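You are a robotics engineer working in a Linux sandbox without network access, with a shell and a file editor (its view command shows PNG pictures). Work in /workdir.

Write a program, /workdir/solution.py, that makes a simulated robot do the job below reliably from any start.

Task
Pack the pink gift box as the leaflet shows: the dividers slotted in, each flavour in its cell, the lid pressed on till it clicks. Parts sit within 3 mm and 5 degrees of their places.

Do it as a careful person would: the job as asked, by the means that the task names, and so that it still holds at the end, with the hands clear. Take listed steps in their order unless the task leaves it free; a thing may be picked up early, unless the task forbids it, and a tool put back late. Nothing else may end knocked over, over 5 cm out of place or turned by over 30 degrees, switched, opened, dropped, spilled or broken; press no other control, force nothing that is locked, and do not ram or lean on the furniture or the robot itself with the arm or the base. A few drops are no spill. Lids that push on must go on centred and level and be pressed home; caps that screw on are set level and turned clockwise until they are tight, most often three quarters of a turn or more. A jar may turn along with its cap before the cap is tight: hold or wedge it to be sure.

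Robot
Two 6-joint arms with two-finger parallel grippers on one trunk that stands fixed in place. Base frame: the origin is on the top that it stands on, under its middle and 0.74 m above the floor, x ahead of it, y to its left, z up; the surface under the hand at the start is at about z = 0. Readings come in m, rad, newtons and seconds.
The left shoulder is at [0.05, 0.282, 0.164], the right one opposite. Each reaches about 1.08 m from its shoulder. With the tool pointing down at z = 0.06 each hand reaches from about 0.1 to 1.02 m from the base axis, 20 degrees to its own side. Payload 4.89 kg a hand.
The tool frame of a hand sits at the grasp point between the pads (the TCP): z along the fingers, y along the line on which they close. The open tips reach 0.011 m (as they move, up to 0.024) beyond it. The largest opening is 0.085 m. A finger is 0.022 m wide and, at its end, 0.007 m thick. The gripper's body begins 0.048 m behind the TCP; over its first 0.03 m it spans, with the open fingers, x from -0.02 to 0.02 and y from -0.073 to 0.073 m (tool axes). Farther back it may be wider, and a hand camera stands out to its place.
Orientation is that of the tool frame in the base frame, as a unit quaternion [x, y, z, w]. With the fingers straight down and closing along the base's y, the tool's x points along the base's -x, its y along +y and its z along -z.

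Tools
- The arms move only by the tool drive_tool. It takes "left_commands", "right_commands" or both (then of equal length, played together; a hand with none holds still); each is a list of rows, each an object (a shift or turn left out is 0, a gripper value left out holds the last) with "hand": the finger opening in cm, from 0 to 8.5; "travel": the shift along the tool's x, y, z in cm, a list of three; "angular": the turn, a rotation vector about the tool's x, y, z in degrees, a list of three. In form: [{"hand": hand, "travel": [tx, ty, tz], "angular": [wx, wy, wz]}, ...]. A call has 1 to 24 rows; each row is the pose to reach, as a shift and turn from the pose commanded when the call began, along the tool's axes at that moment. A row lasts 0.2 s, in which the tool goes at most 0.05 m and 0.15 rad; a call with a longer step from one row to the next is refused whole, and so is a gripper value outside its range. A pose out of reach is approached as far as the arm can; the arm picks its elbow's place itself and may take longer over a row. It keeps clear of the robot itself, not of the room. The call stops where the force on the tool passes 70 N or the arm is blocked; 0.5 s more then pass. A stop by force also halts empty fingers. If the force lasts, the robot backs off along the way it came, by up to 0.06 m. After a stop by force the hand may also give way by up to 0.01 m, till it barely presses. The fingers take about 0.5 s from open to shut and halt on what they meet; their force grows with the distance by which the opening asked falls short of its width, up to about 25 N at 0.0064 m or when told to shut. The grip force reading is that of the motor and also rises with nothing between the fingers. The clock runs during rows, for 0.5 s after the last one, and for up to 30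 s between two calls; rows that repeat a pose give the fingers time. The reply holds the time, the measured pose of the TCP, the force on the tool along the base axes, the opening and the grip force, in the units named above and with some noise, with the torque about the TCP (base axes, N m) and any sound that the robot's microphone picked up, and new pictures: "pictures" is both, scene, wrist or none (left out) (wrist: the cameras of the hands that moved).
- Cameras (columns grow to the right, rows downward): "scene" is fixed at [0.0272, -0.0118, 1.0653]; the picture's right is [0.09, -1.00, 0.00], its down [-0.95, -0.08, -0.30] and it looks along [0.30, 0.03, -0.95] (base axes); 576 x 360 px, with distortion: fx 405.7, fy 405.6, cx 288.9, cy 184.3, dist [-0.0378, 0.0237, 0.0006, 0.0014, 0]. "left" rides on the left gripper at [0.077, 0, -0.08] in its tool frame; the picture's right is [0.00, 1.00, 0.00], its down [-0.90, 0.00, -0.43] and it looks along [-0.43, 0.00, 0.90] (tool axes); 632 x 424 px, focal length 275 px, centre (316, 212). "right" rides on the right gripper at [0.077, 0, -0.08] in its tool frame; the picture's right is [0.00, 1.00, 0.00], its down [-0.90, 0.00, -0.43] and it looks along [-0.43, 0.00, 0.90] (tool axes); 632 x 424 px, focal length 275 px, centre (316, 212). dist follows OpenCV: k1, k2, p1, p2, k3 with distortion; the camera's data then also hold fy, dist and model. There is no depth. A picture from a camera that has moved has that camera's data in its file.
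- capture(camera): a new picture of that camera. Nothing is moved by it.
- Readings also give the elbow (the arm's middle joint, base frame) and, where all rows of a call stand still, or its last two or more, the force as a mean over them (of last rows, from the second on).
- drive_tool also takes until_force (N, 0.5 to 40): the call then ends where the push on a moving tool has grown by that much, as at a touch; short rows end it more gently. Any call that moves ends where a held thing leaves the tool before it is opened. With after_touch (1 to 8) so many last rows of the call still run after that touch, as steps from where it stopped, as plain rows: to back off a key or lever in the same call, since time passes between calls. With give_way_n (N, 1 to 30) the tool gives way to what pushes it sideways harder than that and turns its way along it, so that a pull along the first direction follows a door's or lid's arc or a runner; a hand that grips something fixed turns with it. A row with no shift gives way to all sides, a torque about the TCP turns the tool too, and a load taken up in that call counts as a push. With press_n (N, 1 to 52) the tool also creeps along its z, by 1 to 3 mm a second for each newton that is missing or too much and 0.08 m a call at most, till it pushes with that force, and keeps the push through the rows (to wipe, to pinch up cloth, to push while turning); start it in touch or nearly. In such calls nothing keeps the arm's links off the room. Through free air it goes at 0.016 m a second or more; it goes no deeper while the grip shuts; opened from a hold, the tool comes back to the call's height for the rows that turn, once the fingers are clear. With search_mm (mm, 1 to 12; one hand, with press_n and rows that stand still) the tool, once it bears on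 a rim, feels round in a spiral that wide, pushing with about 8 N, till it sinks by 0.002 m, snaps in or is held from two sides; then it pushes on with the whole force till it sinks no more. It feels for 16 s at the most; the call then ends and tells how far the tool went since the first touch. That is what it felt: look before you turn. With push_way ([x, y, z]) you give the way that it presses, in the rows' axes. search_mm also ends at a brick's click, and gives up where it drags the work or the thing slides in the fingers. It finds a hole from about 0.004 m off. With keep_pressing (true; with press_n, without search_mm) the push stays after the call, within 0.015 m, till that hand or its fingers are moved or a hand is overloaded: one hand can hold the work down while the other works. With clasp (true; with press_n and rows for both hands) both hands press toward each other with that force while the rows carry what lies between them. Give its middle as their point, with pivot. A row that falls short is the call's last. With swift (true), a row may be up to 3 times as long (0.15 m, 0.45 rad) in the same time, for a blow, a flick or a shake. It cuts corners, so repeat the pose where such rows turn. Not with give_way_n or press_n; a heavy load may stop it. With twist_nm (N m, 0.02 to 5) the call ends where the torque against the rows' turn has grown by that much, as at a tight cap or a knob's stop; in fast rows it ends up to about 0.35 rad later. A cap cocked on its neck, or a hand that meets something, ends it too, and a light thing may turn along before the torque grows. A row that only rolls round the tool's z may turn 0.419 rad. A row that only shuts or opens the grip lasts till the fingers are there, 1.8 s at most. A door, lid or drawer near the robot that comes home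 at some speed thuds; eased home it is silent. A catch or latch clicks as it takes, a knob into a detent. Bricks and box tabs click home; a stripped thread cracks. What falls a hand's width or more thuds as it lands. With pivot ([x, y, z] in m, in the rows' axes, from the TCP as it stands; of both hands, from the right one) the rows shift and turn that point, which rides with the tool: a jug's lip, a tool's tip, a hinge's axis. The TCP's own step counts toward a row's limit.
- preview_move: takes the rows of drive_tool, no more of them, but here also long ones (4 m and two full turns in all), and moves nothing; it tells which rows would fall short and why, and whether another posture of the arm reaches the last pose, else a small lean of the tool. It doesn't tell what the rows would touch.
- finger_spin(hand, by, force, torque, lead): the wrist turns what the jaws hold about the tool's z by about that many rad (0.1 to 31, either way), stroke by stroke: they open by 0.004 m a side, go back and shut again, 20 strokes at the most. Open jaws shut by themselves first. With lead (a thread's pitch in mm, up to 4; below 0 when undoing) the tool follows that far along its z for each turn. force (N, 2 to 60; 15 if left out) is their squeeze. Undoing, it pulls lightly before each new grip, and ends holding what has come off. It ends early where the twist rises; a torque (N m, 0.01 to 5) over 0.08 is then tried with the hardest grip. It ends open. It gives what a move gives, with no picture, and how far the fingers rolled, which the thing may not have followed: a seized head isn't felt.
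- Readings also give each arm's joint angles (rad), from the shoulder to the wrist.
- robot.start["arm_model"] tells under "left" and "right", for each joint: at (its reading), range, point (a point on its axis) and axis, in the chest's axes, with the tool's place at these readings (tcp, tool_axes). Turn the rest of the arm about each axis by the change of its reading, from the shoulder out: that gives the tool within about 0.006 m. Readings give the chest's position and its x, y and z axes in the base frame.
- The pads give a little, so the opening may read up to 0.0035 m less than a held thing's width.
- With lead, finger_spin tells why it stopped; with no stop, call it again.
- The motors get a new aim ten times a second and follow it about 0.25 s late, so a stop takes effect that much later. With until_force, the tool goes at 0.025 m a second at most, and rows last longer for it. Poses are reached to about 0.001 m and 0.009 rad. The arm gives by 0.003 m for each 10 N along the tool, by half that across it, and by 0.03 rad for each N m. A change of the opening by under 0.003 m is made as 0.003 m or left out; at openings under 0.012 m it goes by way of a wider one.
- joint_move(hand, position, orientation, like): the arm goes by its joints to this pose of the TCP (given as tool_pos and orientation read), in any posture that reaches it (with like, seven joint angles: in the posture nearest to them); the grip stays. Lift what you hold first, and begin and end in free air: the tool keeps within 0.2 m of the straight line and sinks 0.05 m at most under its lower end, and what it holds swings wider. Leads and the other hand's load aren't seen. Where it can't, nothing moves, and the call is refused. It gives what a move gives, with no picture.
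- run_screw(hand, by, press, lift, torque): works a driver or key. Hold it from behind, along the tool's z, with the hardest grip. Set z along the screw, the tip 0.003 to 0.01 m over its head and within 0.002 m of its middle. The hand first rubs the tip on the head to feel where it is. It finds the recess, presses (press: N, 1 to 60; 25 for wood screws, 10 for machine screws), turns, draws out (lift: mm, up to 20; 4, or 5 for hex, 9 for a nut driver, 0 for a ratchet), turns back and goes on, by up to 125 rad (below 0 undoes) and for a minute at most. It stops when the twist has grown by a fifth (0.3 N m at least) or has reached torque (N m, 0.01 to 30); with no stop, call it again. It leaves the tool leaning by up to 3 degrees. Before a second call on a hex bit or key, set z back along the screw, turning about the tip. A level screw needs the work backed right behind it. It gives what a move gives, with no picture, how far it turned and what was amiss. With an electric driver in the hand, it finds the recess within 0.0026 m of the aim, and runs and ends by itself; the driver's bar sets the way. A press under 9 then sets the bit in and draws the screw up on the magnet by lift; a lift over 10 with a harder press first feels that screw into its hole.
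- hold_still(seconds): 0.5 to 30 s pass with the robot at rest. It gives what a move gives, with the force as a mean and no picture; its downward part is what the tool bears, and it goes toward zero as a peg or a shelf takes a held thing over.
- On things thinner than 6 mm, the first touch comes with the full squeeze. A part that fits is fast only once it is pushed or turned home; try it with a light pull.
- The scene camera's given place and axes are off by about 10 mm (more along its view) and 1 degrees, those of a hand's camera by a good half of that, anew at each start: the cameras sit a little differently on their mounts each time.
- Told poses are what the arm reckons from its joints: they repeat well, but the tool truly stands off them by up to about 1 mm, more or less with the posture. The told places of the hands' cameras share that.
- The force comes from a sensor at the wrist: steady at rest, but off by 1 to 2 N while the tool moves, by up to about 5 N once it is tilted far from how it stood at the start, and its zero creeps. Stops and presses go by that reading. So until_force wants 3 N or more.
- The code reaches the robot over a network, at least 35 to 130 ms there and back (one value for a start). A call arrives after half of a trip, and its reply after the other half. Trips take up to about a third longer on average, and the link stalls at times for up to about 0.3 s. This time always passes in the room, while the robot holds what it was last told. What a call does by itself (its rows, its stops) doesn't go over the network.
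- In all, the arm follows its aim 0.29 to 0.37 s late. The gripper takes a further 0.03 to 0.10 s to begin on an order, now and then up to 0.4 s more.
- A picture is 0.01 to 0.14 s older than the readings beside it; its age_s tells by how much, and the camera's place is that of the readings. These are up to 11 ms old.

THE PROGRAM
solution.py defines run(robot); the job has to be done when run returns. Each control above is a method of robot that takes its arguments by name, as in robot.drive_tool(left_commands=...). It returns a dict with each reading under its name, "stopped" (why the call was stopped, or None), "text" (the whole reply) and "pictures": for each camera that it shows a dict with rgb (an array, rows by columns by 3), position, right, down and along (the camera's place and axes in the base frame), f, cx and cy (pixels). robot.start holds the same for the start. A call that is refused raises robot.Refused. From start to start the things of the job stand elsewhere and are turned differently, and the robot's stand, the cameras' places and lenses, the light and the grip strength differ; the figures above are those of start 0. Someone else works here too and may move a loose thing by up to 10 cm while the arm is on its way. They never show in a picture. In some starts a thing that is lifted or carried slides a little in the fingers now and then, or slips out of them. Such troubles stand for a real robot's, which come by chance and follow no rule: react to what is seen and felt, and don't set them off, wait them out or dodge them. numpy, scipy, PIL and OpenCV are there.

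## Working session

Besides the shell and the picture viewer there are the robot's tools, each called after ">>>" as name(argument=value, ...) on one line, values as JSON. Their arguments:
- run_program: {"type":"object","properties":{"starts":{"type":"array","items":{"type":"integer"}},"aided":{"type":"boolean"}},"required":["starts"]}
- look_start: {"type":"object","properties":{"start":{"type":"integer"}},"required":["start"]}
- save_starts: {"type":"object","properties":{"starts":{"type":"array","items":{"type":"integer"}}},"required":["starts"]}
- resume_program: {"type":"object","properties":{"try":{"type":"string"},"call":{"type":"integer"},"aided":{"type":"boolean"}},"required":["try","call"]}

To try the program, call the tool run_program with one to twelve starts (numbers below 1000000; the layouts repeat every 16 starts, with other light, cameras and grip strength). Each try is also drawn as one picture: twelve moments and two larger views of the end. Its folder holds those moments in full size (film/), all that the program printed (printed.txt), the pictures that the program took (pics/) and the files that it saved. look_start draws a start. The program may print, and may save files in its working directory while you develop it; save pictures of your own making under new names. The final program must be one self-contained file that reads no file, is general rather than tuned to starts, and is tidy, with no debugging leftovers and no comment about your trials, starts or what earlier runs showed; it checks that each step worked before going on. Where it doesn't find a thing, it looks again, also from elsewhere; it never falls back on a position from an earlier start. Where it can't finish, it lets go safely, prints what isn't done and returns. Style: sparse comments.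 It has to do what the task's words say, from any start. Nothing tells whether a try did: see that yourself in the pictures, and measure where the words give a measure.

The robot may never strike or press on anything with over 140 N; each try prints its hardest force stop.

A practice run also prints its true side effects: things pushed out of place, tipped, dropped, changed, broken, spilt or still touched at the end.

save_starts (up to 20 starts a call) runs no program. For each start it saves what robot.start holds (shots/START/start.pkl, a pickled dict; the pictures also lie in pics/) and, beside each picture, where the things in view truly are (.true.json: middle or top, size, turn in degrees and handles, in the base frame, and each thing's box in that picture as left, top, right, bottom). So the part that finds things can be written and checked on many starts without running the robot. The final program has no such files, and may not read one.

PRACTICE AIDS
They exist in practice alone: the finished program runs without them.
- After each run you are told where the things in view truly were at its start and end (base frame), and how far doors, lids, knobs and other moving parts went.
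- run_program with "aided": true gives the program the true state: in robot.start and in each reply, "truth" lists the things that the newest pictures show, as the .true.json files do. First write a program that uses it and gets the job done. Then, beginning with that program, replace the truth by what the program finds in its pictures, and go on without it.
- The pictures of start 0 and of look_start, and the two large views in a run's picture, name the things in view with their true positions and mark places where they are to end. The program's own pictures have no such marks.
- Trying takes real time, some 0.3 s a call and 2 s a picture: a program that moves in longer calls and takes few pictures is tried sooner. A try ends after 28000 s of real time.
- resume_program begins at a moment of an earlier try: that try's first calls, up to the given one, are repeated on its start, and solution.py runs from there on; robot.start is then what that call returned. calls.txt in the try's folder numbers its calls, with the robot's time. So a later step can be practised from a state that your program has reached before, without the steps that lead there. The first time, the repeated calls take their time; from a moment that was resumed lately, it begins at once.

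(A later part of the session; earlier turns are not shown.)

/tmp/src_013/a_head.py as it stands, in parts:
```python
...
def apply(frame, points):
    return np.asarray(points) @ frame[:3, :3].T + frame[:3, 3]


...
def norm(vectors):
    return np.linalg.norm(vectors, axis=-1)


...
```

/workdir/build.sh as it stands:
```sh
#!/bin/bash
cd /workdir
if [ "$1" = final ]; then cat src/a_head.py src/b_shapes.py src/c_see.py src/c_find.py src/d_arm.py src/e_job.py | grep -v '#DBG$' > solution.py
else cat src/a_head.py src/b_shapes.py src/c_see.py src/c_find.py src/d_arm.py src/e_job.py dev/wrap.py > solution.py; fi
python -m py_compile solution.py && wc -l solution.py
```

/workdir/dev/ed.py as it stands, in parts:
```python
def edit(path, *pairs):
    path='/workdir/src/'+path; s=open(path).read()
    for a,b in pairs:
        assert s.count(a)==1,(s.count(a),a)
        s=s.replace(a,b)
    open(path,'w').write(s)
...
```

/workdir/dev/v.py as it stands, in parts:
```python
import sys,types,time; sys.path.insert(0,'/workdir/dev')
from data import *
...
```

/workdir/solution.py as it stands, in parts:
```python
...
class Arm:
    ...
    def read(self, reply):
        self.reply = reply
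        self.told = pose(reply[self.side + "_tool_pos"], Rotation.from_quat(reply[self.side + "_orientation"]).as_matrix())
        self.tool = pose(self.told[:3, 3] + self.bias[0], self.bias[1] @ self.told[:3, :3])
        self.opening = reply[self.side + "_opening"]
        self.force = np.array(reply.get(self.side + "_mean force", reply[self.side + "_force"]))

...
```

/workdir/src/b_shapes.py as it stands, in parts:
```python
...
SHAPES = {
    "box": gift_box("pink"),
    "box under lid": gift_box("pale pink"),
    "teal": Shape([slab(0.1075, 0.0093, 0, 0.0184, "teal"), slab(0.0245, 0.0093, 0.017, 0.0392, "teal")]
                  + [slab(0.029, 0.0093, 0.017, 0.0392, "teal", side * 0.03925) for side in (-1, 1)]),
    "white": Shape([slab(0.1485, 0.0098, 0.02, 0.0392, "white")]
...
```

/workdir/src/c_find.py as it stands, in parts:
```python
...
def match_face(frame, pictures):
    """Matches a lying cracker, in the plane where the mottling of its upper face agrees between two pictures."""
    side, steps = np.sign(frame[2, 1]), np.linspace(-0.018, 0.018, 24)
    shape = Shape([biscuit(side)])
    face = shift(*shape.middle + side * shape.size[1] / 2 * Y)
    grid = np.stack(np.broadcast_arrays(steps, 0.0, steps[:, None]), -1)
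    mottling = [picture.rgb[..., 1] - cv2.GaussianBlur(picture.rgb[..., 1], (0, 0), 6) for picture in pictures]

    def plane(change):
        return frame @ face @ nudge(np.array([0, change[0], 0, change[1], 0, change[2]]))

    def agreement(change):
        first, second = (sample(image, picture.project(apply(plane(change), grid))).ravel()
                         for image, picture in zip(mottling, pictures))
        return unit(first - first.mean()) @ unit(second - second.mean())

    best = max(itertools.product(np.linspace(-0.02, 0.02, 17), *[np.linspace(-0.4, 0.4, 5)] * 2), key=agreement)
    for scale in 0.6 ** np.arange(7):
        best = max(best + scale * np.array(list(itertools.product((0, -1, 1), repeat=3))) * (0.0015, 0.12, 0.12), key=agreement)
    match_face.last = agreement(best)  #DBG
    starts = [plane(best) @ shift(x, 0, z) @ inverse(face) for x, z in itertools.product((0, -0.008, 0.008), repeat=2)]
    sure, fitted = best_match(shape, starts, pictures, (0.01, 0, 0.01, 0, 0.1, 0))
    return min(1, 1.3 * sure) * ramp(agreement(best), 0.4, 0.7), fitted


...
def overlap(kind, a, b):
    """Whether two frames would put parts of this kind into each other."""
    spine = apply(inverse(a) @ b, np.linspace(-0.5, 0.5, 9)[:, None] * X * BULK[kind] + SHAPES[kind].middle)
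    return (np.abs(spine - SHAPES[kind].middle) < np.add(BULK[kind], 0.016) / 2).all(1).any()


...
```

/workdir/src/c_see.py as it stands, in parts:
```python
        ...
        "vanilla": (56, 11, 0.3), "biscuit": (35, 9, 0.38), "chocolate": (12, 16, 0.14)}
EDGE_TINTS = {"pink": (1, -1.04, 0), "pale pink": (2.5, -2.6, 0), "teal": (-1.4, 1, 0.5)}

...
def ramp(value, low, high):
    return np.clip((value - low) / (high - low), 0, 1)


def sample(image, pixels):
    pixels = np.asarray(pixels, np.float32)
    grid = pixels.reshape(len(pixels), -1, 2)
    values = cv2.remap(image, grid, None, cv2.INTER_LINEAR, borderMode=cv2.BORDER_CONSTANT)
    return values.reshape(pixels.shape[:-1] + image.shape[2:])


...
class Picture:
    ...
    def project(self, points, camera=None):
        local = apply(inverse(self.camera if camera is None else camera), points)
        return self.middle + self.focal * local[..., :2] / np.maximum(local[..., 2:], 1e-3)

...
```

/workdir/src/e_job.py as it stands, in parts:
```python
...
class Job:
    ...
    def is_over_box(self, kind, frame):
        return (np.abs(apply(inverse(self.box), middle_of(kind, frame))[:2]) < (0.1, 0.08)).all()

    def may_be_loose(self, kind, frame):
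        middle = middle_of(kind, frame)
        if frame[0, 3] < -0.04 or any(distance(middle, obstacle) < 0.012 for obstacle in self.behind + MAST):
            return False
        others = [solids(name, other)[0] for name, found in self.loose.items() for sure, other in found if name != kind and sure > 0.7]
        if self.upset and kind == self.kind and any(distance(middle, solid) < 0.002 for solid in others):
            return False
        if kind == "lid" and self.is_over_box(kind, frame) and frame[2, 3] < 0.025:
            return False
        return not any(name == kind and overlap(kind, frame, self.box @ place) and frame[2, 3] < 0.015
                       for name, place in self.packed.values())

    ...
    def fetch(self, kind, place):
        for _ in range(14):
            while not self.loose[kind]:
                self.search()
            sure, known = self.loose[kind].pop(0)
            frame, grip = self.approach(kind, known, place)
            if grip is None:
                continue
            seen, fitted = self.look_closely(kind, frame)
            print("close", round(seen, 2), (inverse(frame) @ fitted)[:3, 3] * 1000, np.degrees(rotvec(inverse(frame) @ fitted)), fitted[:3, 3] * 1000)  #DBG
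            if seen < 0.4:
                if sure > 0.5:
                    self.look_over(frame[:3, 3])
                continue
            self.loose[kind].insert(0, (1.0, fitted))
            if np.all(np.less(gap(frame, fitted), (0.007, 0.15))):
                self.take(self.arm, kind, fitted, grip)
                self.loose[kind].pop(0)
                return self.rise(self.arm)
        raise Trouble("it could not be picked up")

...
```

```bash
cd /workdir && cat src/d_arm.py dev/wrap.py dev/drop2.py; cat dev/k27.py
```

```text
# ---------------------------------------------------------------- arms

UPPER_ARM, FOREARM, WRIST, HAND = 0.425, 0.392, 0.1, 0.242
SHOULDER_OFFSET, WRIST_OFFSET = 0.138, 0.134
TUCKED = 0.45
NO_LOAD = np.zeros((0, 4))


def block(frame, half, radius=0.0):
    return inverse(frame), np.asarray(half, float), radius


def capsule(a, b, radius):
    a, b = np.asarray(a, float), np.asarray(b, float)
    along = unit(b - a)
    across = unit(np.cross(along, [0.3, 0.5, 0.8]))
    return block(pose((a + b) / 2, np.c_[along, across, np.cross(along, across)]), (norm(b - a) / 2, 0, 0), radius)


def distance(points, obstacle):
    into, half, radius = obstacle
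    over = np.abs(apply(into, points)) - half
    return norm(np.maximum(over, 0)) + np.minimum(over.max(-1), 0) - radius


MAST = [capsule((0, 0, -0.02), (0, 0, 0.03), 0.046),
        block(shift(-0.02, 0, 0.1), (0.075, 0.022, 0.012), 0.004),
        capsule((0, 0, 0.08), (-0.25, 0, 0.8), 0.022)]


def hand_spheres(opening):
    """Fingers, linkage, palm and camera as spheres (x, y, z, radius) in the tool frame."""
    half, reach = opening / 2, finger_reach(opening)
    balls = [(0, 0, -0.085, 0.04), (0, 0, -0.13, 0.043), (0, 0, -0.17, 0.043),
             (0.055, 0, -0.105, 0.018), (0.082, 0.008, -0.09, 0.02), (0.082, -0.008, -0.09, 0.02)]
    for side in (-1, 1):
        balls += [(x, side * (half + 0.0038), reach - z, 0.004) for x in (-0.0075, 0, 0.0075) for z in (0.004, 0.012)]
        balls += [(x, side * (half + 0.007), reach - 0.028, 0.008) for x in (-0.005, 0.005)]
        balls += [(0, side * (half + 0.012), reach - 0.052, 0.016), (0, side * (0.042 + 0.3 * half), -0.075, 0.02)]
    return np.array(balls)


def finger_reach(opening):
    """How far the finger tips stand out beyond the grasp point."""
    return 0.0243 - 0.0133 * (max(opening - 0.01, 0) / 0.075) ** 2.2


class Arm:
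    def __init__(self, robot, side):
        self.robot, self.side = robot, side
        self.sign = 1 if side == "left" else -1
        model = robot.start["arm_model"][side]
        self.base = np.array(model["point"][0]) + robot.start["chest position"]
        self.limits = np.abs(np.array(model["range"])[[0, 3, 6], 1]) - 0.05
        self.lens, self.calibrated = np.eye(4), False
        self.load, self.heard = NO_LOAD, ""
        self.bias = np.zeros(3), np.eye(3)
        self.read(robot.start)
        self.mount = inverse(self.tool) @ told_camera(robot.start["pictures"][side])
        self.aim, self.grip = self.tool.copy(), min(self.opening, 0.085)

    def read(self, reply):
        self.reply = reply
        self.told = pose(reply[self.side + "_tool_pos"], Rotation.from_quat(reply[self.side + "_orientation"]).as_matrix())
        self.tool = pose(self.told[:3, 3] + self.bias[0], self.bias[1] @ self.told[:3, :3])
        self.opening = reply[self.side + "_opening"]
        self.force = np.array(reply.get(self.side + "_mean force", reply[self.side + "_force"]))

    def call(self, control, path, **options):
        try:
            return control(**{self.side + "_commands": self.rows(path)}, **options)
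        except self.robot.Refused as refusal:
            raise Trouble(f"the robot refused a move: {refusal}") from None

    def look(self):
        """Takes a picture and ties the pose readings to the camera's."""
        picture = Picture(self, self.robot.capture(camera=self.side)["pictures"][self.side], self.opening)
        self.tool, self.aim = picture.tool, picture.tool
        self.bias = self.tool[:3, 3] - self.told[:3, 3], self.tool[:3, :3] @ self.told[:3, :3].T
        return picture

    def wrist_axes(self, position, along):
        offset = position - HAND * along - self.base
        radius = np.maximum(np.hypot(offset[:, 0], offset[:, 1]), WRIST_OFFSET)
        heading = np.arctan2(offset[:, 1], offset[:, 0]) + self.sign * np.arcsin(WRIST_OFFSET / radius)
        ahead = np.stack([np.cos(heading), np.sin(heading), 0 * heading], 1)
        inward = self.sign * np.cross(ahead, Z)
        return heading, ahead, inward, self.sign * unit(np.cross(inward, along))

    def posture(self, tools):
        """Links as (end, end, radius), the last joint's angle, and whether the joints allow each pose."""
        position, along = tools[:, :3, 3], tools[:, :3, 2]
        heading, ahead, inward, knuckle = self.wrist_axes(position, along)
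        hub = position - HAND * along
        wrist = hub - WRIST * knuckle
        forward, rise = np.sum((wrist - self.base) * ahead, 1), wrist[:, 2] - self.base[2]
        cosine = (forward ** 2 + rise ** 2 - UPPER_ARM ** 2 - FOREARM ** 2) / (2 * UPPER_ARM * FOREARM)
        bend = np.arccos(np.clip(cosine, -1, 1))
        lean = np.arctan2(forward, rise) - np.arctan2(FOREARM * np.sin(bend), UPPER_ARM + FOREARM * np.cos(bend))
        elbow = self.base + UPPER_ARM * (np.sin(lean)[:, None] * ahead + np.cos(lean)[:, None] * Z)
        roll = np.arctan2(np.sum(tools[:, :3, 1] * knuckle, 1), -np.sum(tools[:, :3, 0] * knuckle, 1))
        allowed = ((np.abs(np.stack([heading, bend, roll], 1)) < self.limits).all(1) & (bend > 0.2)
                   & (np.abs(np.sum(along * inward, 1)) < 0.93) & (norm((hub - self.base)[:, :2]) > WRIST_OFFSET + 0.02))
        base = self.base + 0 * hub
        links = [(base - 0.16 * Z, base + 0.02 * Z, 0.064),
                 (base + 0.04 * inward, base + 0.15 * inward, 0.08),
                 (base + SHOULDER_OFFSET * inward, elbow + SHOULDER_OFFSET * inward, 0.052),
                 (elbow + 0.02 * inward, elbow + 0.15 * inward, 0.057),
                 (elbow, wrist - WRIST_OFFSET * inward, 0.04),
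                 (wrist - 0.145 * inward, wrist, 0.042),
                 (wrist - 0.01 * knuckle, hub + 0.01 * knuckle, 0.042),
                 (hub - 0.02 * along, hub + 0.09 * along, 0.042)]
        return links, roll, allowed

    def rolled(self, position, along, roll):
        """Tool poses with a given angle of the last joint."""
        knuckle = self.wrist_axes(position, along)[3]
        across = -knuckle * np.cos(roll)[:, None] - np.cross(along, knuckle) * np.sin(roll)[:, None]
        tools = np.tile(np.eye(4), (len(position), 1, 1))
        tools[:, :3] = np.stack([across, np.cross(along, across), along, position], 2)
        return tools

    def as_obstacles(self, tool=None):
        tool = self.aim if tool is None else tool
        links = [capsule(a[0], b[0], radius) for a, b, radius in self.posture(tool[None])[0]]
        return links + [block(tool @ shift(*ball[:3]), (0, 0, 0), ball[3]) for ball in hand_spheres(self.grip)]

    def clearance(self, tools, obstacles, opening=None, load=None):
        """Least distance to the obstacles and to the arm's own links for each pose; -1 where it is out of reach."""
        tools = np.asarray(tools)
        links, _, allowed = self.posture(tools)
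        balls = np.vstack([hand_spheres(self.grip if opening is None else opening), self.load if load is None else load])
        hand = np.einsum("nij,kj->nki", tools[:, :3, :3], balls[:, :3]) + tools[:, None, :3, 3]
        shares = np.linspace(0, 1, 8)[None, :, None]
        chain = [a[:, None] + shares * (b - a)[:, None] for a, b, _ in links[2:]]
        points = np.concatenate(chain + [hand], 1)
        radii = np.r_[np.repeat([link[2] for link in links[2:]], 8), balls[:, 3]]
        least = np.where(allowed, 1.0, -1.0)
        for obstacle in obstacles:
            least = np.minimum(least, (distance(points, obstacle) - radii).min(1))
        for (a, b, radius), first in zip(links[:3] + links[4:5], (32, 32, 32, 48)):
            along, offset = (b - a)[:, None], points[:, first:] - a[:, None]
            share = np.clip(np.sum(offset * along, 2) / np.sum(along * along, 2), 0, 1)
            least = np.minimum(least, (norm(offset - share[..., None] * along) - radius - radii[first:]).min(1))
        return least

    def sweep(self, a, b):
        """Poses from a to b, along a line or an arc about the arm's base, that keep the last joint in range."""
        ends = np.array([a, b])
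        rolls = self.posture(ends)[1]
        share = np.linspace(0, 1, 3 + int(max(gap(a, b)[0] / 0.02, abs(rolls[1] - rolls[0]) / 0.1, gap(a, b)[1] / 0.1)))
        mix = np.c_[1 - share, share]
        position = mix @ ends[:, :3, 3]
        offset = ends[:, :3, 3] - self.base
        bearing = np.arctan2(offset[:, 1], offset[:, 0])
        if abs(bearing[1] - bearing[0]) > 1.0:
            around = np.c_[np.cos(mix @ bearing), np.sin(mix @ bearing)]
            position[:, :2] = self.base[:2] + (mix @ norm(offset[:, :2]))[:, None] * around
        return self.rolled(position, unit(mix @ ends[:, :3, 2]), mix @ rolls)

    def routes(self, goal, obstacles):
        """Clear paths to the goal, the plainest first."""
        start = self.aim
        ends = np.array([start, goal])
        start_room, goal_room = self.clearance(ends, obstacles)
        if goal_room < 0:
            return
        rolls = self.posture(ends)[1]

        def stop(position, share):
            along = unit((1 - share) * start[:3, 2] + share * goal[:3, 2])
            return self.rolled(np.array([position]), along[None], np.array([rolls @ [1 - share, share]]))[0]

        def raised(tool, height):
            return shift(z=max(0, height - tool[2, 3])) @ tool

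        def drawn_in(tool, share):
            offset = (tool[:3, 3] - self.base) * (1, 1, 0)
            return stop(tool[:3, 3] - offset * max(0, 1 - TUCKED / norm(offset)), share)

        def options():
            yield []
            top = max(start[2, 3], goal[2, 3])
            for height in (top, top + 0.04, top + 0.1, top + 0.18):
                up, over = raised(start, height), raised(goal, height)
                yield [up, over]
                yield [up, drawn_in(up, 0), drawn_in(over, 1), over]
                yield [up, stop([0.3, (start[1, 3] + goal[1, 3]) / 2, height], 0.5), over]
                yield [up, stop([0.3, start[1, 3], height], 0), stop([0.3, goal[1, 3], height], 1), over]
            chance = np.random.default_rng(0)
            for _ in range(150):
                yield [stop(end[:3, 3] + chance.uniform([-0.15, -0.15, 0], [0.2, 0.15, 0.2]), share)
                       for end, share in ((start, chance.uniform(0, 0.4)), (goal, chance.uniform(0.6, 1)))]

        for stops in options():
            stops = [start, *stops, goal]
            path = np.concatenate([self.sweep(a, b) for a, b in zip(stops, stops[1:])])
            wanted = np.minimum(0.018, np.minimum(start_room + 0.2 * norm(path[:, :3, 3] - start[:3, 3]),
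                                                  goal_room + 0.2 * norm(path[:, :3, 3] - goal[:3, 3]))) - 0.002
            if (self.clearance(path, obstacles) > wanted).all():
                yield path

    def rows(self, path):
        rows, last = [], np.zeros(3)
        for step in inverse(self.aim) @ np.asarray(path):
            short = rotvec(step)
            last = min(short, short - 2 * np.pi * unit(short), key=lambda vector: norm(vector - last))
            rows.append({"hand": 100 * self.grip, "travel": (100 * step[:3, 3]).tolist(), "angular": np.degrees(last).tolist()})
        return rows

    def reaches(self, path):
        """Asks the robot whether it would follow these poses."""
        reply = self.call(self.robot.preview_move, path)
        if any("fall short" in key for key in reply): print("PREVIEW", reply["text"][:220])  #DBG
        return not any("fall short" in key for key in reply)

    def follow(self, path, pace=1.0, rest=0, **options):
        """Drives through the poses; returns False if the arm stopped or fell short."""
        path = [self.aim, *path]
        costs = [max(far / 0.045, angle / 0.135) / pace for far, angle in map(gap, path, path[1:])]
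        marks = np.r_[0, np.cumsum(costs) + 1e-9 * np.arange(1, len(path))]
        places = np.interp(np.linspace(0, marks[-1], 1 + max(1, int(np.ceil(marks[-1]))))[1:], marks, np.arange(len(path)))
        steps = [blend(path[int(at)], path[min(int(at) + 1, len(path) - 1)], at % 1) for at in places]
        steps += steps[-1:] * rest
        while steps:
            now, steps = steps[:21], steps[21:]
            self.read(self.call(self.robot.drive_tool, now, **options))
            self.heard += str(self.reply.get("heard", ""))
            short = self.reply["stopped"] or any("out of reach" in key for key in self.reply)
            self.aim = self.tool.copy() if short else now[-1]
            if short and "as much as was asked" not in str(short): print("STOP", self.reply["stopped"], [v for k, v in self.reply.items() if "out of reach" in k])  #DBG
            if len(self.load) and ("left the tool" in str(short) or self.opening < self.grip + 0.0015):
                self.load = NO_LOAD
                raise Trouble("it slipped out of the fingers")
            if short:
                return False
        return True

    def move(self, path, pace=1.0, rest=0):
        if not self.follow(path, pace, rest):
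            raise Trouble("the hand was stopped on its way")

        if opening != self.grip:
            self.grip = opening
            self.follow([self.aim], rest=1)

    def parked(self, heading):
        """A pose up and out of the other arm's way."""
        bearing = self.sign * (heading - 0.3)
        position = self.base + [TUCKED * np.cos(bearing), TUCKED * np.sin(bearing), 0.26]
        return self.rolled(position[None], -Z[None], np.zeros(1))[0]

    def is_parked(self, heading):
        return bool(gap(self.aim, self.parked(heading))[0] < 0.02)




import pickle, sys, traceback, time
np.set_printoptions(precision=2, suppress=True, linewidth=200, legacy='1.25')
LOG = []
_run = run
class Spy:
    def __init__(s, r): s.r = r; s.start = r.start; s.Refused = r.Refused; s.n = 0
    def __getattr__(s, k):
        f = getattr(s.r, k)
        def g(**kw):
            rep = f(**kw); s.n += 1; s.last = rep
            odd = [(a, b) for a, b in rep.items() if not a.startswith(('left', 'right', 'chest', 'pictures', 'truth', 'text', 'stopped', 'taken', 'head')) and a != 't']
            if odd and k != 'preview_move': print('  ODD', s.n, k, str(odd)[:400])
            return rep
        return g
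_look = Arm.look
def look(self):
    p = _look(self); rep = self.robot.last; j = JOB[0]
    LOG.append(dict(side=self.side, pic=rep['pictures'][self.side], opening=self.opening, truth=rep.get('truth'), lens=self.lens.copy(), mount=self.mount.copy(),
                    box=j.box, held=j.held, packed=dict(j.packed), loose={k: list(v) for k, v in j.loose.items()}, leaflet=j.behind, aims=[a.aim for a in j.arms], call=self.robot.n, name=sys._getframe(1).f_code.co_name))
    print('[%d/%d]' % (len(LOG) - 1, self.robot.n), end=' ')
    return p
Arm.look = look
JOB = []
_init = Job.__init__
def init(self, robot): JOB.append(self); _init(self, robot)
Job.__init__ = init
def run(robot):
    out = sys.stdout; sys.stdout = open('out.txt', 'w', buffering=1); t0 = time.time()
    try: _run(Spy(robot))
    except BaseException: traceback.print_exc(file=sys.stdout)
    print('END cpu %.0f real %.0f' % (time.process_time(), time.time() - t0))
    for l in LOG: l['final'] = {a.side: a.lens for a in JOB[0].arms}
    pickle.dump(LOG, open('log.pkl', 'wb'))
    sys.stdout = out
    print(''.join(open('out.txt').readlines()[-3:])[-400:])

_fetch, DROPPED = Job.fetch, set()
def fetch(self, kind, place):
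    _fetch(self, kind, place)
    step = len(self.packed)
    if step in DROPPED or step not in DROP_STEPS: return
    DROPPED.add(step)
    rng = np.random.default_rng(int(self.box[0, 3] * 1e3) + step)
    arm = self.arm
    far = rng.choice([0.006, 0.015, 0.025]); a = rng.uniform(0, 7)
    goal = shift(far * np.cos(a), far * np.sin(a), -0.015) @ arm.aim @ nudge(np.r_[0, 0, 0, rng.normal(0, 1, 3) * (0.04, 0.04, 0.03 + 5 * far)])
    self.try_go(arm, goal)
    arm.load = NO_LOAD
    arm.set_grip(0.085)
    raise Trouble("DROPPED")
Job.fetch = fetch
DROP_STEPS = range(10)
from v import *
import io,contextlib
for run in ('021_start6','021_start2','016_start7','016_start14','016_start11','016_start4','016_start0','016_start5'):
    P=run_pics(run); i=max(i for i,p in enumerate(P) if len(p.log['packed'])==8 and p.name=='pack')
    j=Job.__new__(Job); j.box=P[i+2].log['box']; j.loose={k:[] for k in TOP_GRIPS}
    with contextlib.redirect_stdout(io.StringIO()) as o:
        for k,pl in STEPS[:9]: j.is_seated(k,pl,P[i:i+2],0.006)
    print(run,' | '.join('%s %.0f'%(l.split()[2],norm(np.array(l.split('[')[1].split(']')[0].split(),float))) for l in o.getvalue().strip().split('\n')),[k for k,v in j.loose.items() if v])
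```

```bash
cd /workdir && cat dev/k26.py dev/ed.py dev/k22.py; sed -n 284,297p src/e_job.py
```

```text
from k21 import *
def stats(f,Q):
    side=np.sign(f[2,1]); st=np.linspace(-0.024,0.024,32)
    g=np.stack(np.broadcast_arrays(st,side*0.0105,0.0305+st[:,None]),-1)
    out=[]
    for p in Q:
        rgb=sample(p.rgb,p.project(apply(f,g))); h,s,v=cv2.split(cv2.cvtColor(rgb,cv2.COLOR_RGB2HSV))
        out.append([np.median(h),np.median(s),np.median(v),np.median(np.abs(s-cv2.GaussianBlur(s,(0,0),3)))*100,np.median(np.abs(h-cv2.GaussianBlur(h,(0,0),3)))])
    return np.mean(out,0)
R=[]
for c in load_cases():
    if c['name']=='fetch' and c['tilt']<30 and len(c['Q'])==2: R.append(stats(c['F'],c['Q']))
R=np.array(R); print('biscuit min',R.min(0),'max',R.max(0))
for run in ('021_start15','021_start12','021_start6','021_start2','016_start7','016_start14','016_start11'):
    P=run_pics(run); W=[]
    for i,p in enumerate(P[:-1]):
        if p.name not in ('look_closely','fetch') or P[i+1].name!='side_view': continue
        for t in p.log['truth']:
            if t['name']=='cracker rack' and norm(t['centre'][:2]-p.tool[:2,3])<0.1:
                for dx,dy in ((0,0),(0,.05),(0,-.05)):
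                    f=upright([*t['centre'][:2],-0.0025],np.radians(t['yaw']))@shift(dx,dy)@turn(X,np.pi/2)@shift(z=-0.0305)
                    if all(q.shows(middle_of('pandan',f)) for q in P[i:i+2]) and likeness(Shape([biscuit(1)]),f,P[i:i+2])>0.4: W.append(stats(f,P[i:i+2]))
    if W: W=np.array(W); print(run,len(W),'wood 10%',np.percentile(W,10,0),'90%',np.percentile(W,90,0))
def edit(path, *pairs):
    path='/workdir/src/'+path; s=open(path).read()
    for a,b in pairs:
        assert s.count(a)==1,(s.count(a),a)
        s=s.replace(a,b)
    open(path,'w').write(s)
def span(path,a,b,new):
    path='/workdir/src/'+path; s=open(path).read(); i=s.index(a); j=s.index(b,i) if b else len(s)
    open(path,'w').write(s[:i]+new+s[j:])
from k21 import *
for c in load_cases():
    if c['name']!='fetch' or c['tilt']>30 or len(c['Q'])<2: continue
    s=''; t0=time.time()
    for ch in ([0,0,0,0,0,0],[0,.008,.006,.25,0,0],[0,-.008,.006,-.25,0,0],[.006,.008,0,0,0.1,.25],[-.006,-.008,0,0,0,-.25]):
        sure,f=match_face(about(c['k'],c['F'],ch),c['Q'])
        s+=' | %.2f %.2f %2.0f %2.0f'%(sure,match_face.last,*err(c,f))
    print(c['run'][9:],c['i'],c['k'][:4],c['tilt'],c['t']['foot_top_z'][0],s,'%.1fs'%((time.time()-t0)/5))
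                       for name, place in self.packed.values())

    def covers(self, picture, box):
        """The corners of what hides the box."""
        parts = [(kind, box @ place) for kind, place in self.packed.values() if kind in FLAVOURS]
        if self.held:
            parts.append((self.held[0], picture.tool @ self.held[1]))
        return [apply(frame, SHAPES[kind].corners) for kind, frame in parts]

    def box_shape(self):
        return SHAPES["box under lid" if self.kind == "lid" else "box"]

    def match_box(self, box, pictures):
        """How sure it is that the box is near this frame, and the fitted frame; a far shift has to fit clearly better."""
```

```bash
cd /workdir/dev && cat > /tmp/e1.py <<'EOF'
import sys; sys.path.insert(0,'/workdir/dev')
from ed import *
edit('e_job.py',
("""            if seen < 0.4:
                if sure > 0.5:""","""            if seen < 0.4 or not self.may_be_loose(kind, fitted):
                if sure > 0.5:"""),
("""        if kind == "lid" and self.is_over_box(kind, frame) and frame[2, 3] < 0.025:
            return False
        return not any(name == kind and overlap(kind, frame, self.box @ place) and frame[2, 3] < 0.015
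                       for name, place in self.packed.values())""",
"""        if kind == self.kind and sum(norm((middle - point)[:2]) < 0.045 for point, _ in self.missed) > 2 + self.searches:
            return False
        lifted = middle[2] - SHAPES[kind].middle[2]
        if kind == "lid" and self.is_over_box(kind, frame) and lifted < 0.025:
            return False
        return not any(name == kind and overlap(kind, frame, self.box @ place) and lifted < 0.015
                       for name, place in self.packed.values())"""))
edit('c_find.py',
("""    return min(1, 1.3 * sure) * ramp(agreement(best), 0.4, 0.7), fitted""",
"""    colours = [sample(picture.rgb, picture.project(apply(fitted @ face, grid))) for picture in pictures]
    hue = np.median(cv2.cvtColor(np.vstack(colours), cv2.COLOR_RGB2HSV)[..., 0])
    return min(1, 1.3 * sure) * ramp(agreement(best), 0.4, 0.7) * ramp(hue, RACK_HUE, RACK_HUE + 3), fitted"""))
edit('c_see.py',("""EDGE_TINTS = {""","""RACK_HUE = 34
EDGE_TINTS = {"""))
EOF
python /tmp/e1.py && cd /workdir && ./build.sh && cd dev && timeout 500 python k22.py | cut -c1-150 | head -40
```

```text
1649 solution.py
1 144 vani 0 0.0  | 0.81 0.97  0  2 | 0.83 0.97  0  0 | 0.86 0.97  0  0 | 0.80 0.96  0  1 | 0.82 0.97  0  1 0.2s
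1 146 vani 0 0.0  | 1.00 0.98  1  0 | 1.00 0.98  1  1 | 1.00 0.98  1  0 | 1.00 0.98  1  1 | 1.00 0.98  1  0 0.2s
1 148 vani 0 0.0  | 1.00 0.97  1  0 | 1.00 0.97  1  1 | 1.00 0.97  1  1 | 1.00 0.97  1  1 | 1.00 0.97  1  1 0.2s
1 155 vani 0 0.0  | 0.91 0.96  1  2 | 1.00 0.95  2  3 | 0.98 0.96  1  1 | 1.00 0.96  1  1 | 0.96 0.96  1  1 0.2s
1 157 vani 0 0.0  | 1.00 0.96  1  1 | 1.00 0.96  1  0 | 1.00 0.96  1  2 | 1.00 0.95  2  1 | 1.00 0.96  1  1 0.2s
1 159 vani 0 0.0  | 0.97 0.97  1  1 | 1.00 0.95  1  1 | 0.93 0.97  1  1 | 1.00 0.96  1  1 | 1.00 0.97  1  1 0.2s
1 282 vani 0 0.0  | 1.00 0.96  1  1 | 1.00 0.95  1  1 | 1.00 0.96  1  1 | 1.00 0.95  1  1 | 1.00 0.96  1  0 0.2s
1 284 vani 0 0.0  | 1.00 0.97  1  1 | 1.00 0.97  1  1 | 1.00 0.97  1  1 | 1.00 0.96  1  1 | 1.00 0.97  1  1 0.2s
1 286 vani 0 0.0  | 1.00 0.97  1  1 | 1.00 0.95  1  0 | 1.00 0.97  1  1 | 1.00 0.96  1  1 | 0.99 0.97  1  1 0.2s
12 65 pand 9 0.0  | 1.00 0.96  2 -0 | 0.95 0.96  2 -1 | 0.82 0.96  2 -2 | 1.00 0.96  2  0 | 0.97 0.96  2 -1 0.2s
12 73 pand 0 -0.001  | 1.00 0.97  1  1 | 1.00 0.97  1  1 | 1.00 0.97  1  0 | 1.00 0.97  1  1 | 1.00 0.97  1  1 0.2s
12 78 pand 1 -0.001  | 0.99 0.96  1  0 | 0.95 0.96  1  0 | 0.99 0.96  1  0 | 1.00 0.96  1 -0 | 1.00 0.96  1 -1 0.2s
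12 80 pand 1 -0.001  | 0.96 0.97  1  0 | 1.00 0.97  1 -0 | 0.94 0.97  2  1 | 1.00 0.97  1  0 | 0.94 0.97  2  1 0.2s
12 82 pand 1 -0.001  | 1.00 0.97  1 -1 | 1.00 0.97  1 -0 | 1.00 0.97  1 -0 | 1.00 0.97  0  0 | 1.00 0.98  1 -1 0.2s
15 63 pand 0 0.024  | 0.71 0.95  2  0 | 0.65 0.93  1  1 | 0.74 0.95  2  0 | 0.69 0.95  2  0 | 0.70 0.95  2  0 0.2s
15 65 pand 0 0.024  | 0.66 0.88  2  1 | 0.64 0.90  2  2 | 0.00 0.97 26 54 | 0.66 0.86  2  1 | 0.65 0.88  2  1 0.2s
15 137 pand 0 0.024  | 1.00 0.99  2  0 | 0.96 0.98  2  1 | 1.00 0.99  2  1 | 0.98 0.98  2  1 | 0.99 0.99  2  0 0.2s
15 139 pand 0 0.024  | 0.88 0.99  1  0 | 0.86 0.99  1  1 | 0.88 0.99  1  0 | 0.88 0.99  1  0 | 0.88 0.99  1  0 0.2s
15 141 pand 0 0.024  | 1.00 0.96  1  0 | 1.00 0.97  1  1 | 1.00 0.96  1  0 | 1.00 0.96  1  1 | 1.00 0.97  1  0 0.2s
15 154 pand 0 0.0  | 1.00 0.97  2  0 | 1.00 0.96  1  1 | 1.00 0.97  2  0 | 1.00 0.97  2  1 | 1.00 0.97  1  1 0.2s
15 245 pand 0 0.0  | 1.00 0.96  1  1 | 1.00 0.96  1  0 | 1.00 0.96  1  1 | 1.00 0.96  1  1 | 1.00 0.96  1  1 0.2s
15 247 pand 0 0.0  | 1.00 0.97  2  0 | 1.00 0.96  2  1 | 1.00 0.97  2  1 | 1.00 0.98  2  0 | 1.00 0.97  2  1 0.2s
15 249 pand 0 0.0  | 0.92 0.96  2  1 | 0.87 0.95  2  1 | 0.91 0.96  2  1 | 1.00 0.96  2  1 | 0.97 0.96  2  1 0.2s
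15 291 pand 0 0.0  | 1.00 0.97  2  1 | 1.00 0.96  2  2 | 1.00 0.97  2  0 | 1.00 0.96  2  0 | 1.00 0.97  2  0 0.2s
15 293 pand 0 0.0  | 1.00 0.98  1  1 | 1.00 0.98  1  0 | 1.00 0.98  1  1 | 1.00 0.98  1  0 | 1.00 0.98  1  1 0.2s
15 300 pand 0 0.0  | 1.00 0.98  1  1 | 1.00 0.98  1  1 | 1.00 0.98  1  1 | 1.00 0.98  1  1 | 1.00 0.98  1  1 0.2s
15 302 pand 0 0.0  | 1.00 0.96  1  1 | 1.00 0.96  1  0 | 1.00 0.96  1  1 | 1.00 0.97  1  0 | 1.00 0.97  1  1 0.2s
15 304 pand 0 0.0  | 1.00 0.99  1  0 | 1.00 0.99  1  0 | 1.00 0.99  1  0 | 1.00 0.98  1  1 | 1.00 0.99  1  1 0.2s
6 63 pand 0 0.024  | 0.70 0.95  3  0 | 0.79 0.95  3  1 | 0.66 0.94  3  1 | 0.71 0.93  2  1 | 0.78 0.95  3  1 0.2s
6 65 pand 0 0.024  | 0.94 0.92  1  1 | 0.86 0.94  1  0 | 0.95 0.92  1  1 | 0.89 0.90  1  0 | 0.95 0.91  1  1 0.2s
6 70 pand 0 0.024  | 0.85 0.95  1  1 | 0.58 0.89  3  7 | 0.85 0.95  2  1 | 0.85 0.93  1  1 | 0.85 0.95  2  1 0.2s
6 72 pand 0 0.024  | 0.88 0.95  2  2 | 0.56 0.90  2 10 | 0.83 0.94  2  3 | 0.84 0.94  1  0 | 0.87 0.95  2  3 0.2s
6 77 pand 0 0.024  | 0.91 0.96  1  1 | 0.54 0.91  3  9 | 0.92 0.96  1  1 | 0.89 0.95  1  1 | 0.90 0.96  1  1 0.2s
6 96 pand 0 0.0  | 1.00 0.96  1  1 | 1.00 0.96  1  1 | 1.00 0.96  1  1 | 1.00 0.95  1  1 | 1.00 0.96  1  0 0.2s
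6 98 pand 0 0.0  | 1.00 0.96  1  1 | 1.00 0.96  1  1 | 1.00 0.96  1  1 | 1.00 0.97  1  1 | 1.00 0.96  1  0 0.2s
6 100 pand 0 0.0  | 1.00 0.96  1  0 | 1.00 0.96  1  1 | 1.00 0.96  1  0 | 0.90 0.95  1  1 | 0.98 0.96  1  1 0.2s
6 121 vani 0 0.024  | 0.88 0.98  1  1 | 0.86 0.98  1  1 | 0.98 0.98  1  1 | 0.86 0.98  1  1 | 0.96 0.98  1  1 0.2s
6 126 vani 0 0.024  | 1.00 0.98  1  1 | 1.00 0.97  1  1 | 1.00 0.98  1  0 | 1.00 0.98  1  1 | 1.00 0.98  1  0 0.2s
```

```bash
cd /workdir && ./build.sh final && python - <<'EOF'
import ast,re,collections
s=open('solution.py').read(); t=ast.parse(s)
names=collections.Counter(re.findall(r'[A-Za-z_]\w*',s))
for n in ast.walk(t):
    if isinstance(n,(ast.FunctionDef,ast.ClassDef)) and names[n.name]<2: print('unused def',n.name)
    if isinstance(n,ast.Name) and isinstance(n.ctx,ast.Store) and names[n.id]<2: print('unused name',n.id,n.lineno)
    if isinstance(n,ast.Attribute) and isinstance(n.ctx,ast.Store) and names[n.attr]<2: print('unused attr',n.attr,n.lineno)
for f in ast.walk(t):
    if isinstance(f,ast.FunctionDef):
        st=collections.defaultdict(int); ld=set()
        for n in ast.walk(f):
            if isinstance(n,ast.Name):
                if isinstance(n.ctx,ast.Store): st[n.id]+=1
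                else: ld.add(n.id)
        for a in f.args.args: 
            if a.arg not in ld and a.arg!='self': print('unused arg',f.name,a.arg)
        for k in st:
            if k not in ld and k!='_': print('unused local',f.name,k)
print(max(map(len,s.split('\n'))), sum(len(l)>130 for l in s.split('\n')))
EOF
grep -n "#" solution.py | cut -c1-170; grep -n "print" solution.py; python -m pyflakes solution.py 2>&1 | head
```

```text
1587 solution.py
unused arg no_covers picture
146 6
77:# ---------------------------------------------------------------- the parts
170:# The leaflet's steps, each with the part's place in the box's frame.
180:# ---------------------------------------------------------------- seeing
395:# ---------------------------------------------------------------- finding
616:# ---------------------------------------------------------------- arms
871:# ---------------------------------------------------------------- grips
873:# How deep the fingers take a part from above, and how far from its middle they may.
934:# ---------------------------------------------------------------- the job
937:# Room left for whatever stands on the table: low things in the work area, tall ones to its sides.
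943:# Small shifts (x, y, yaw) to try when a part stands on the edge of its slot.
974:    # ---- moving
1022:    # ---- looking
1200:    # ---- picking
1375:    # ---- setting down
1430:    # ---- setting in
583:    """The frame of the leaflet's foot (x along it, z up its face) and its width, from its print seen twice."""
1106:                print(f"{arm.side} camera: {trouble}")
1554:                print(f"{kind}: {trouble}")
1583:        print(f"Stopped, as {trouble}. Not packed: {', '.join(left)}.")
1587:        print(f"The arms are not parked: {trouble}.")
python3.13: No module named pyflakes
```

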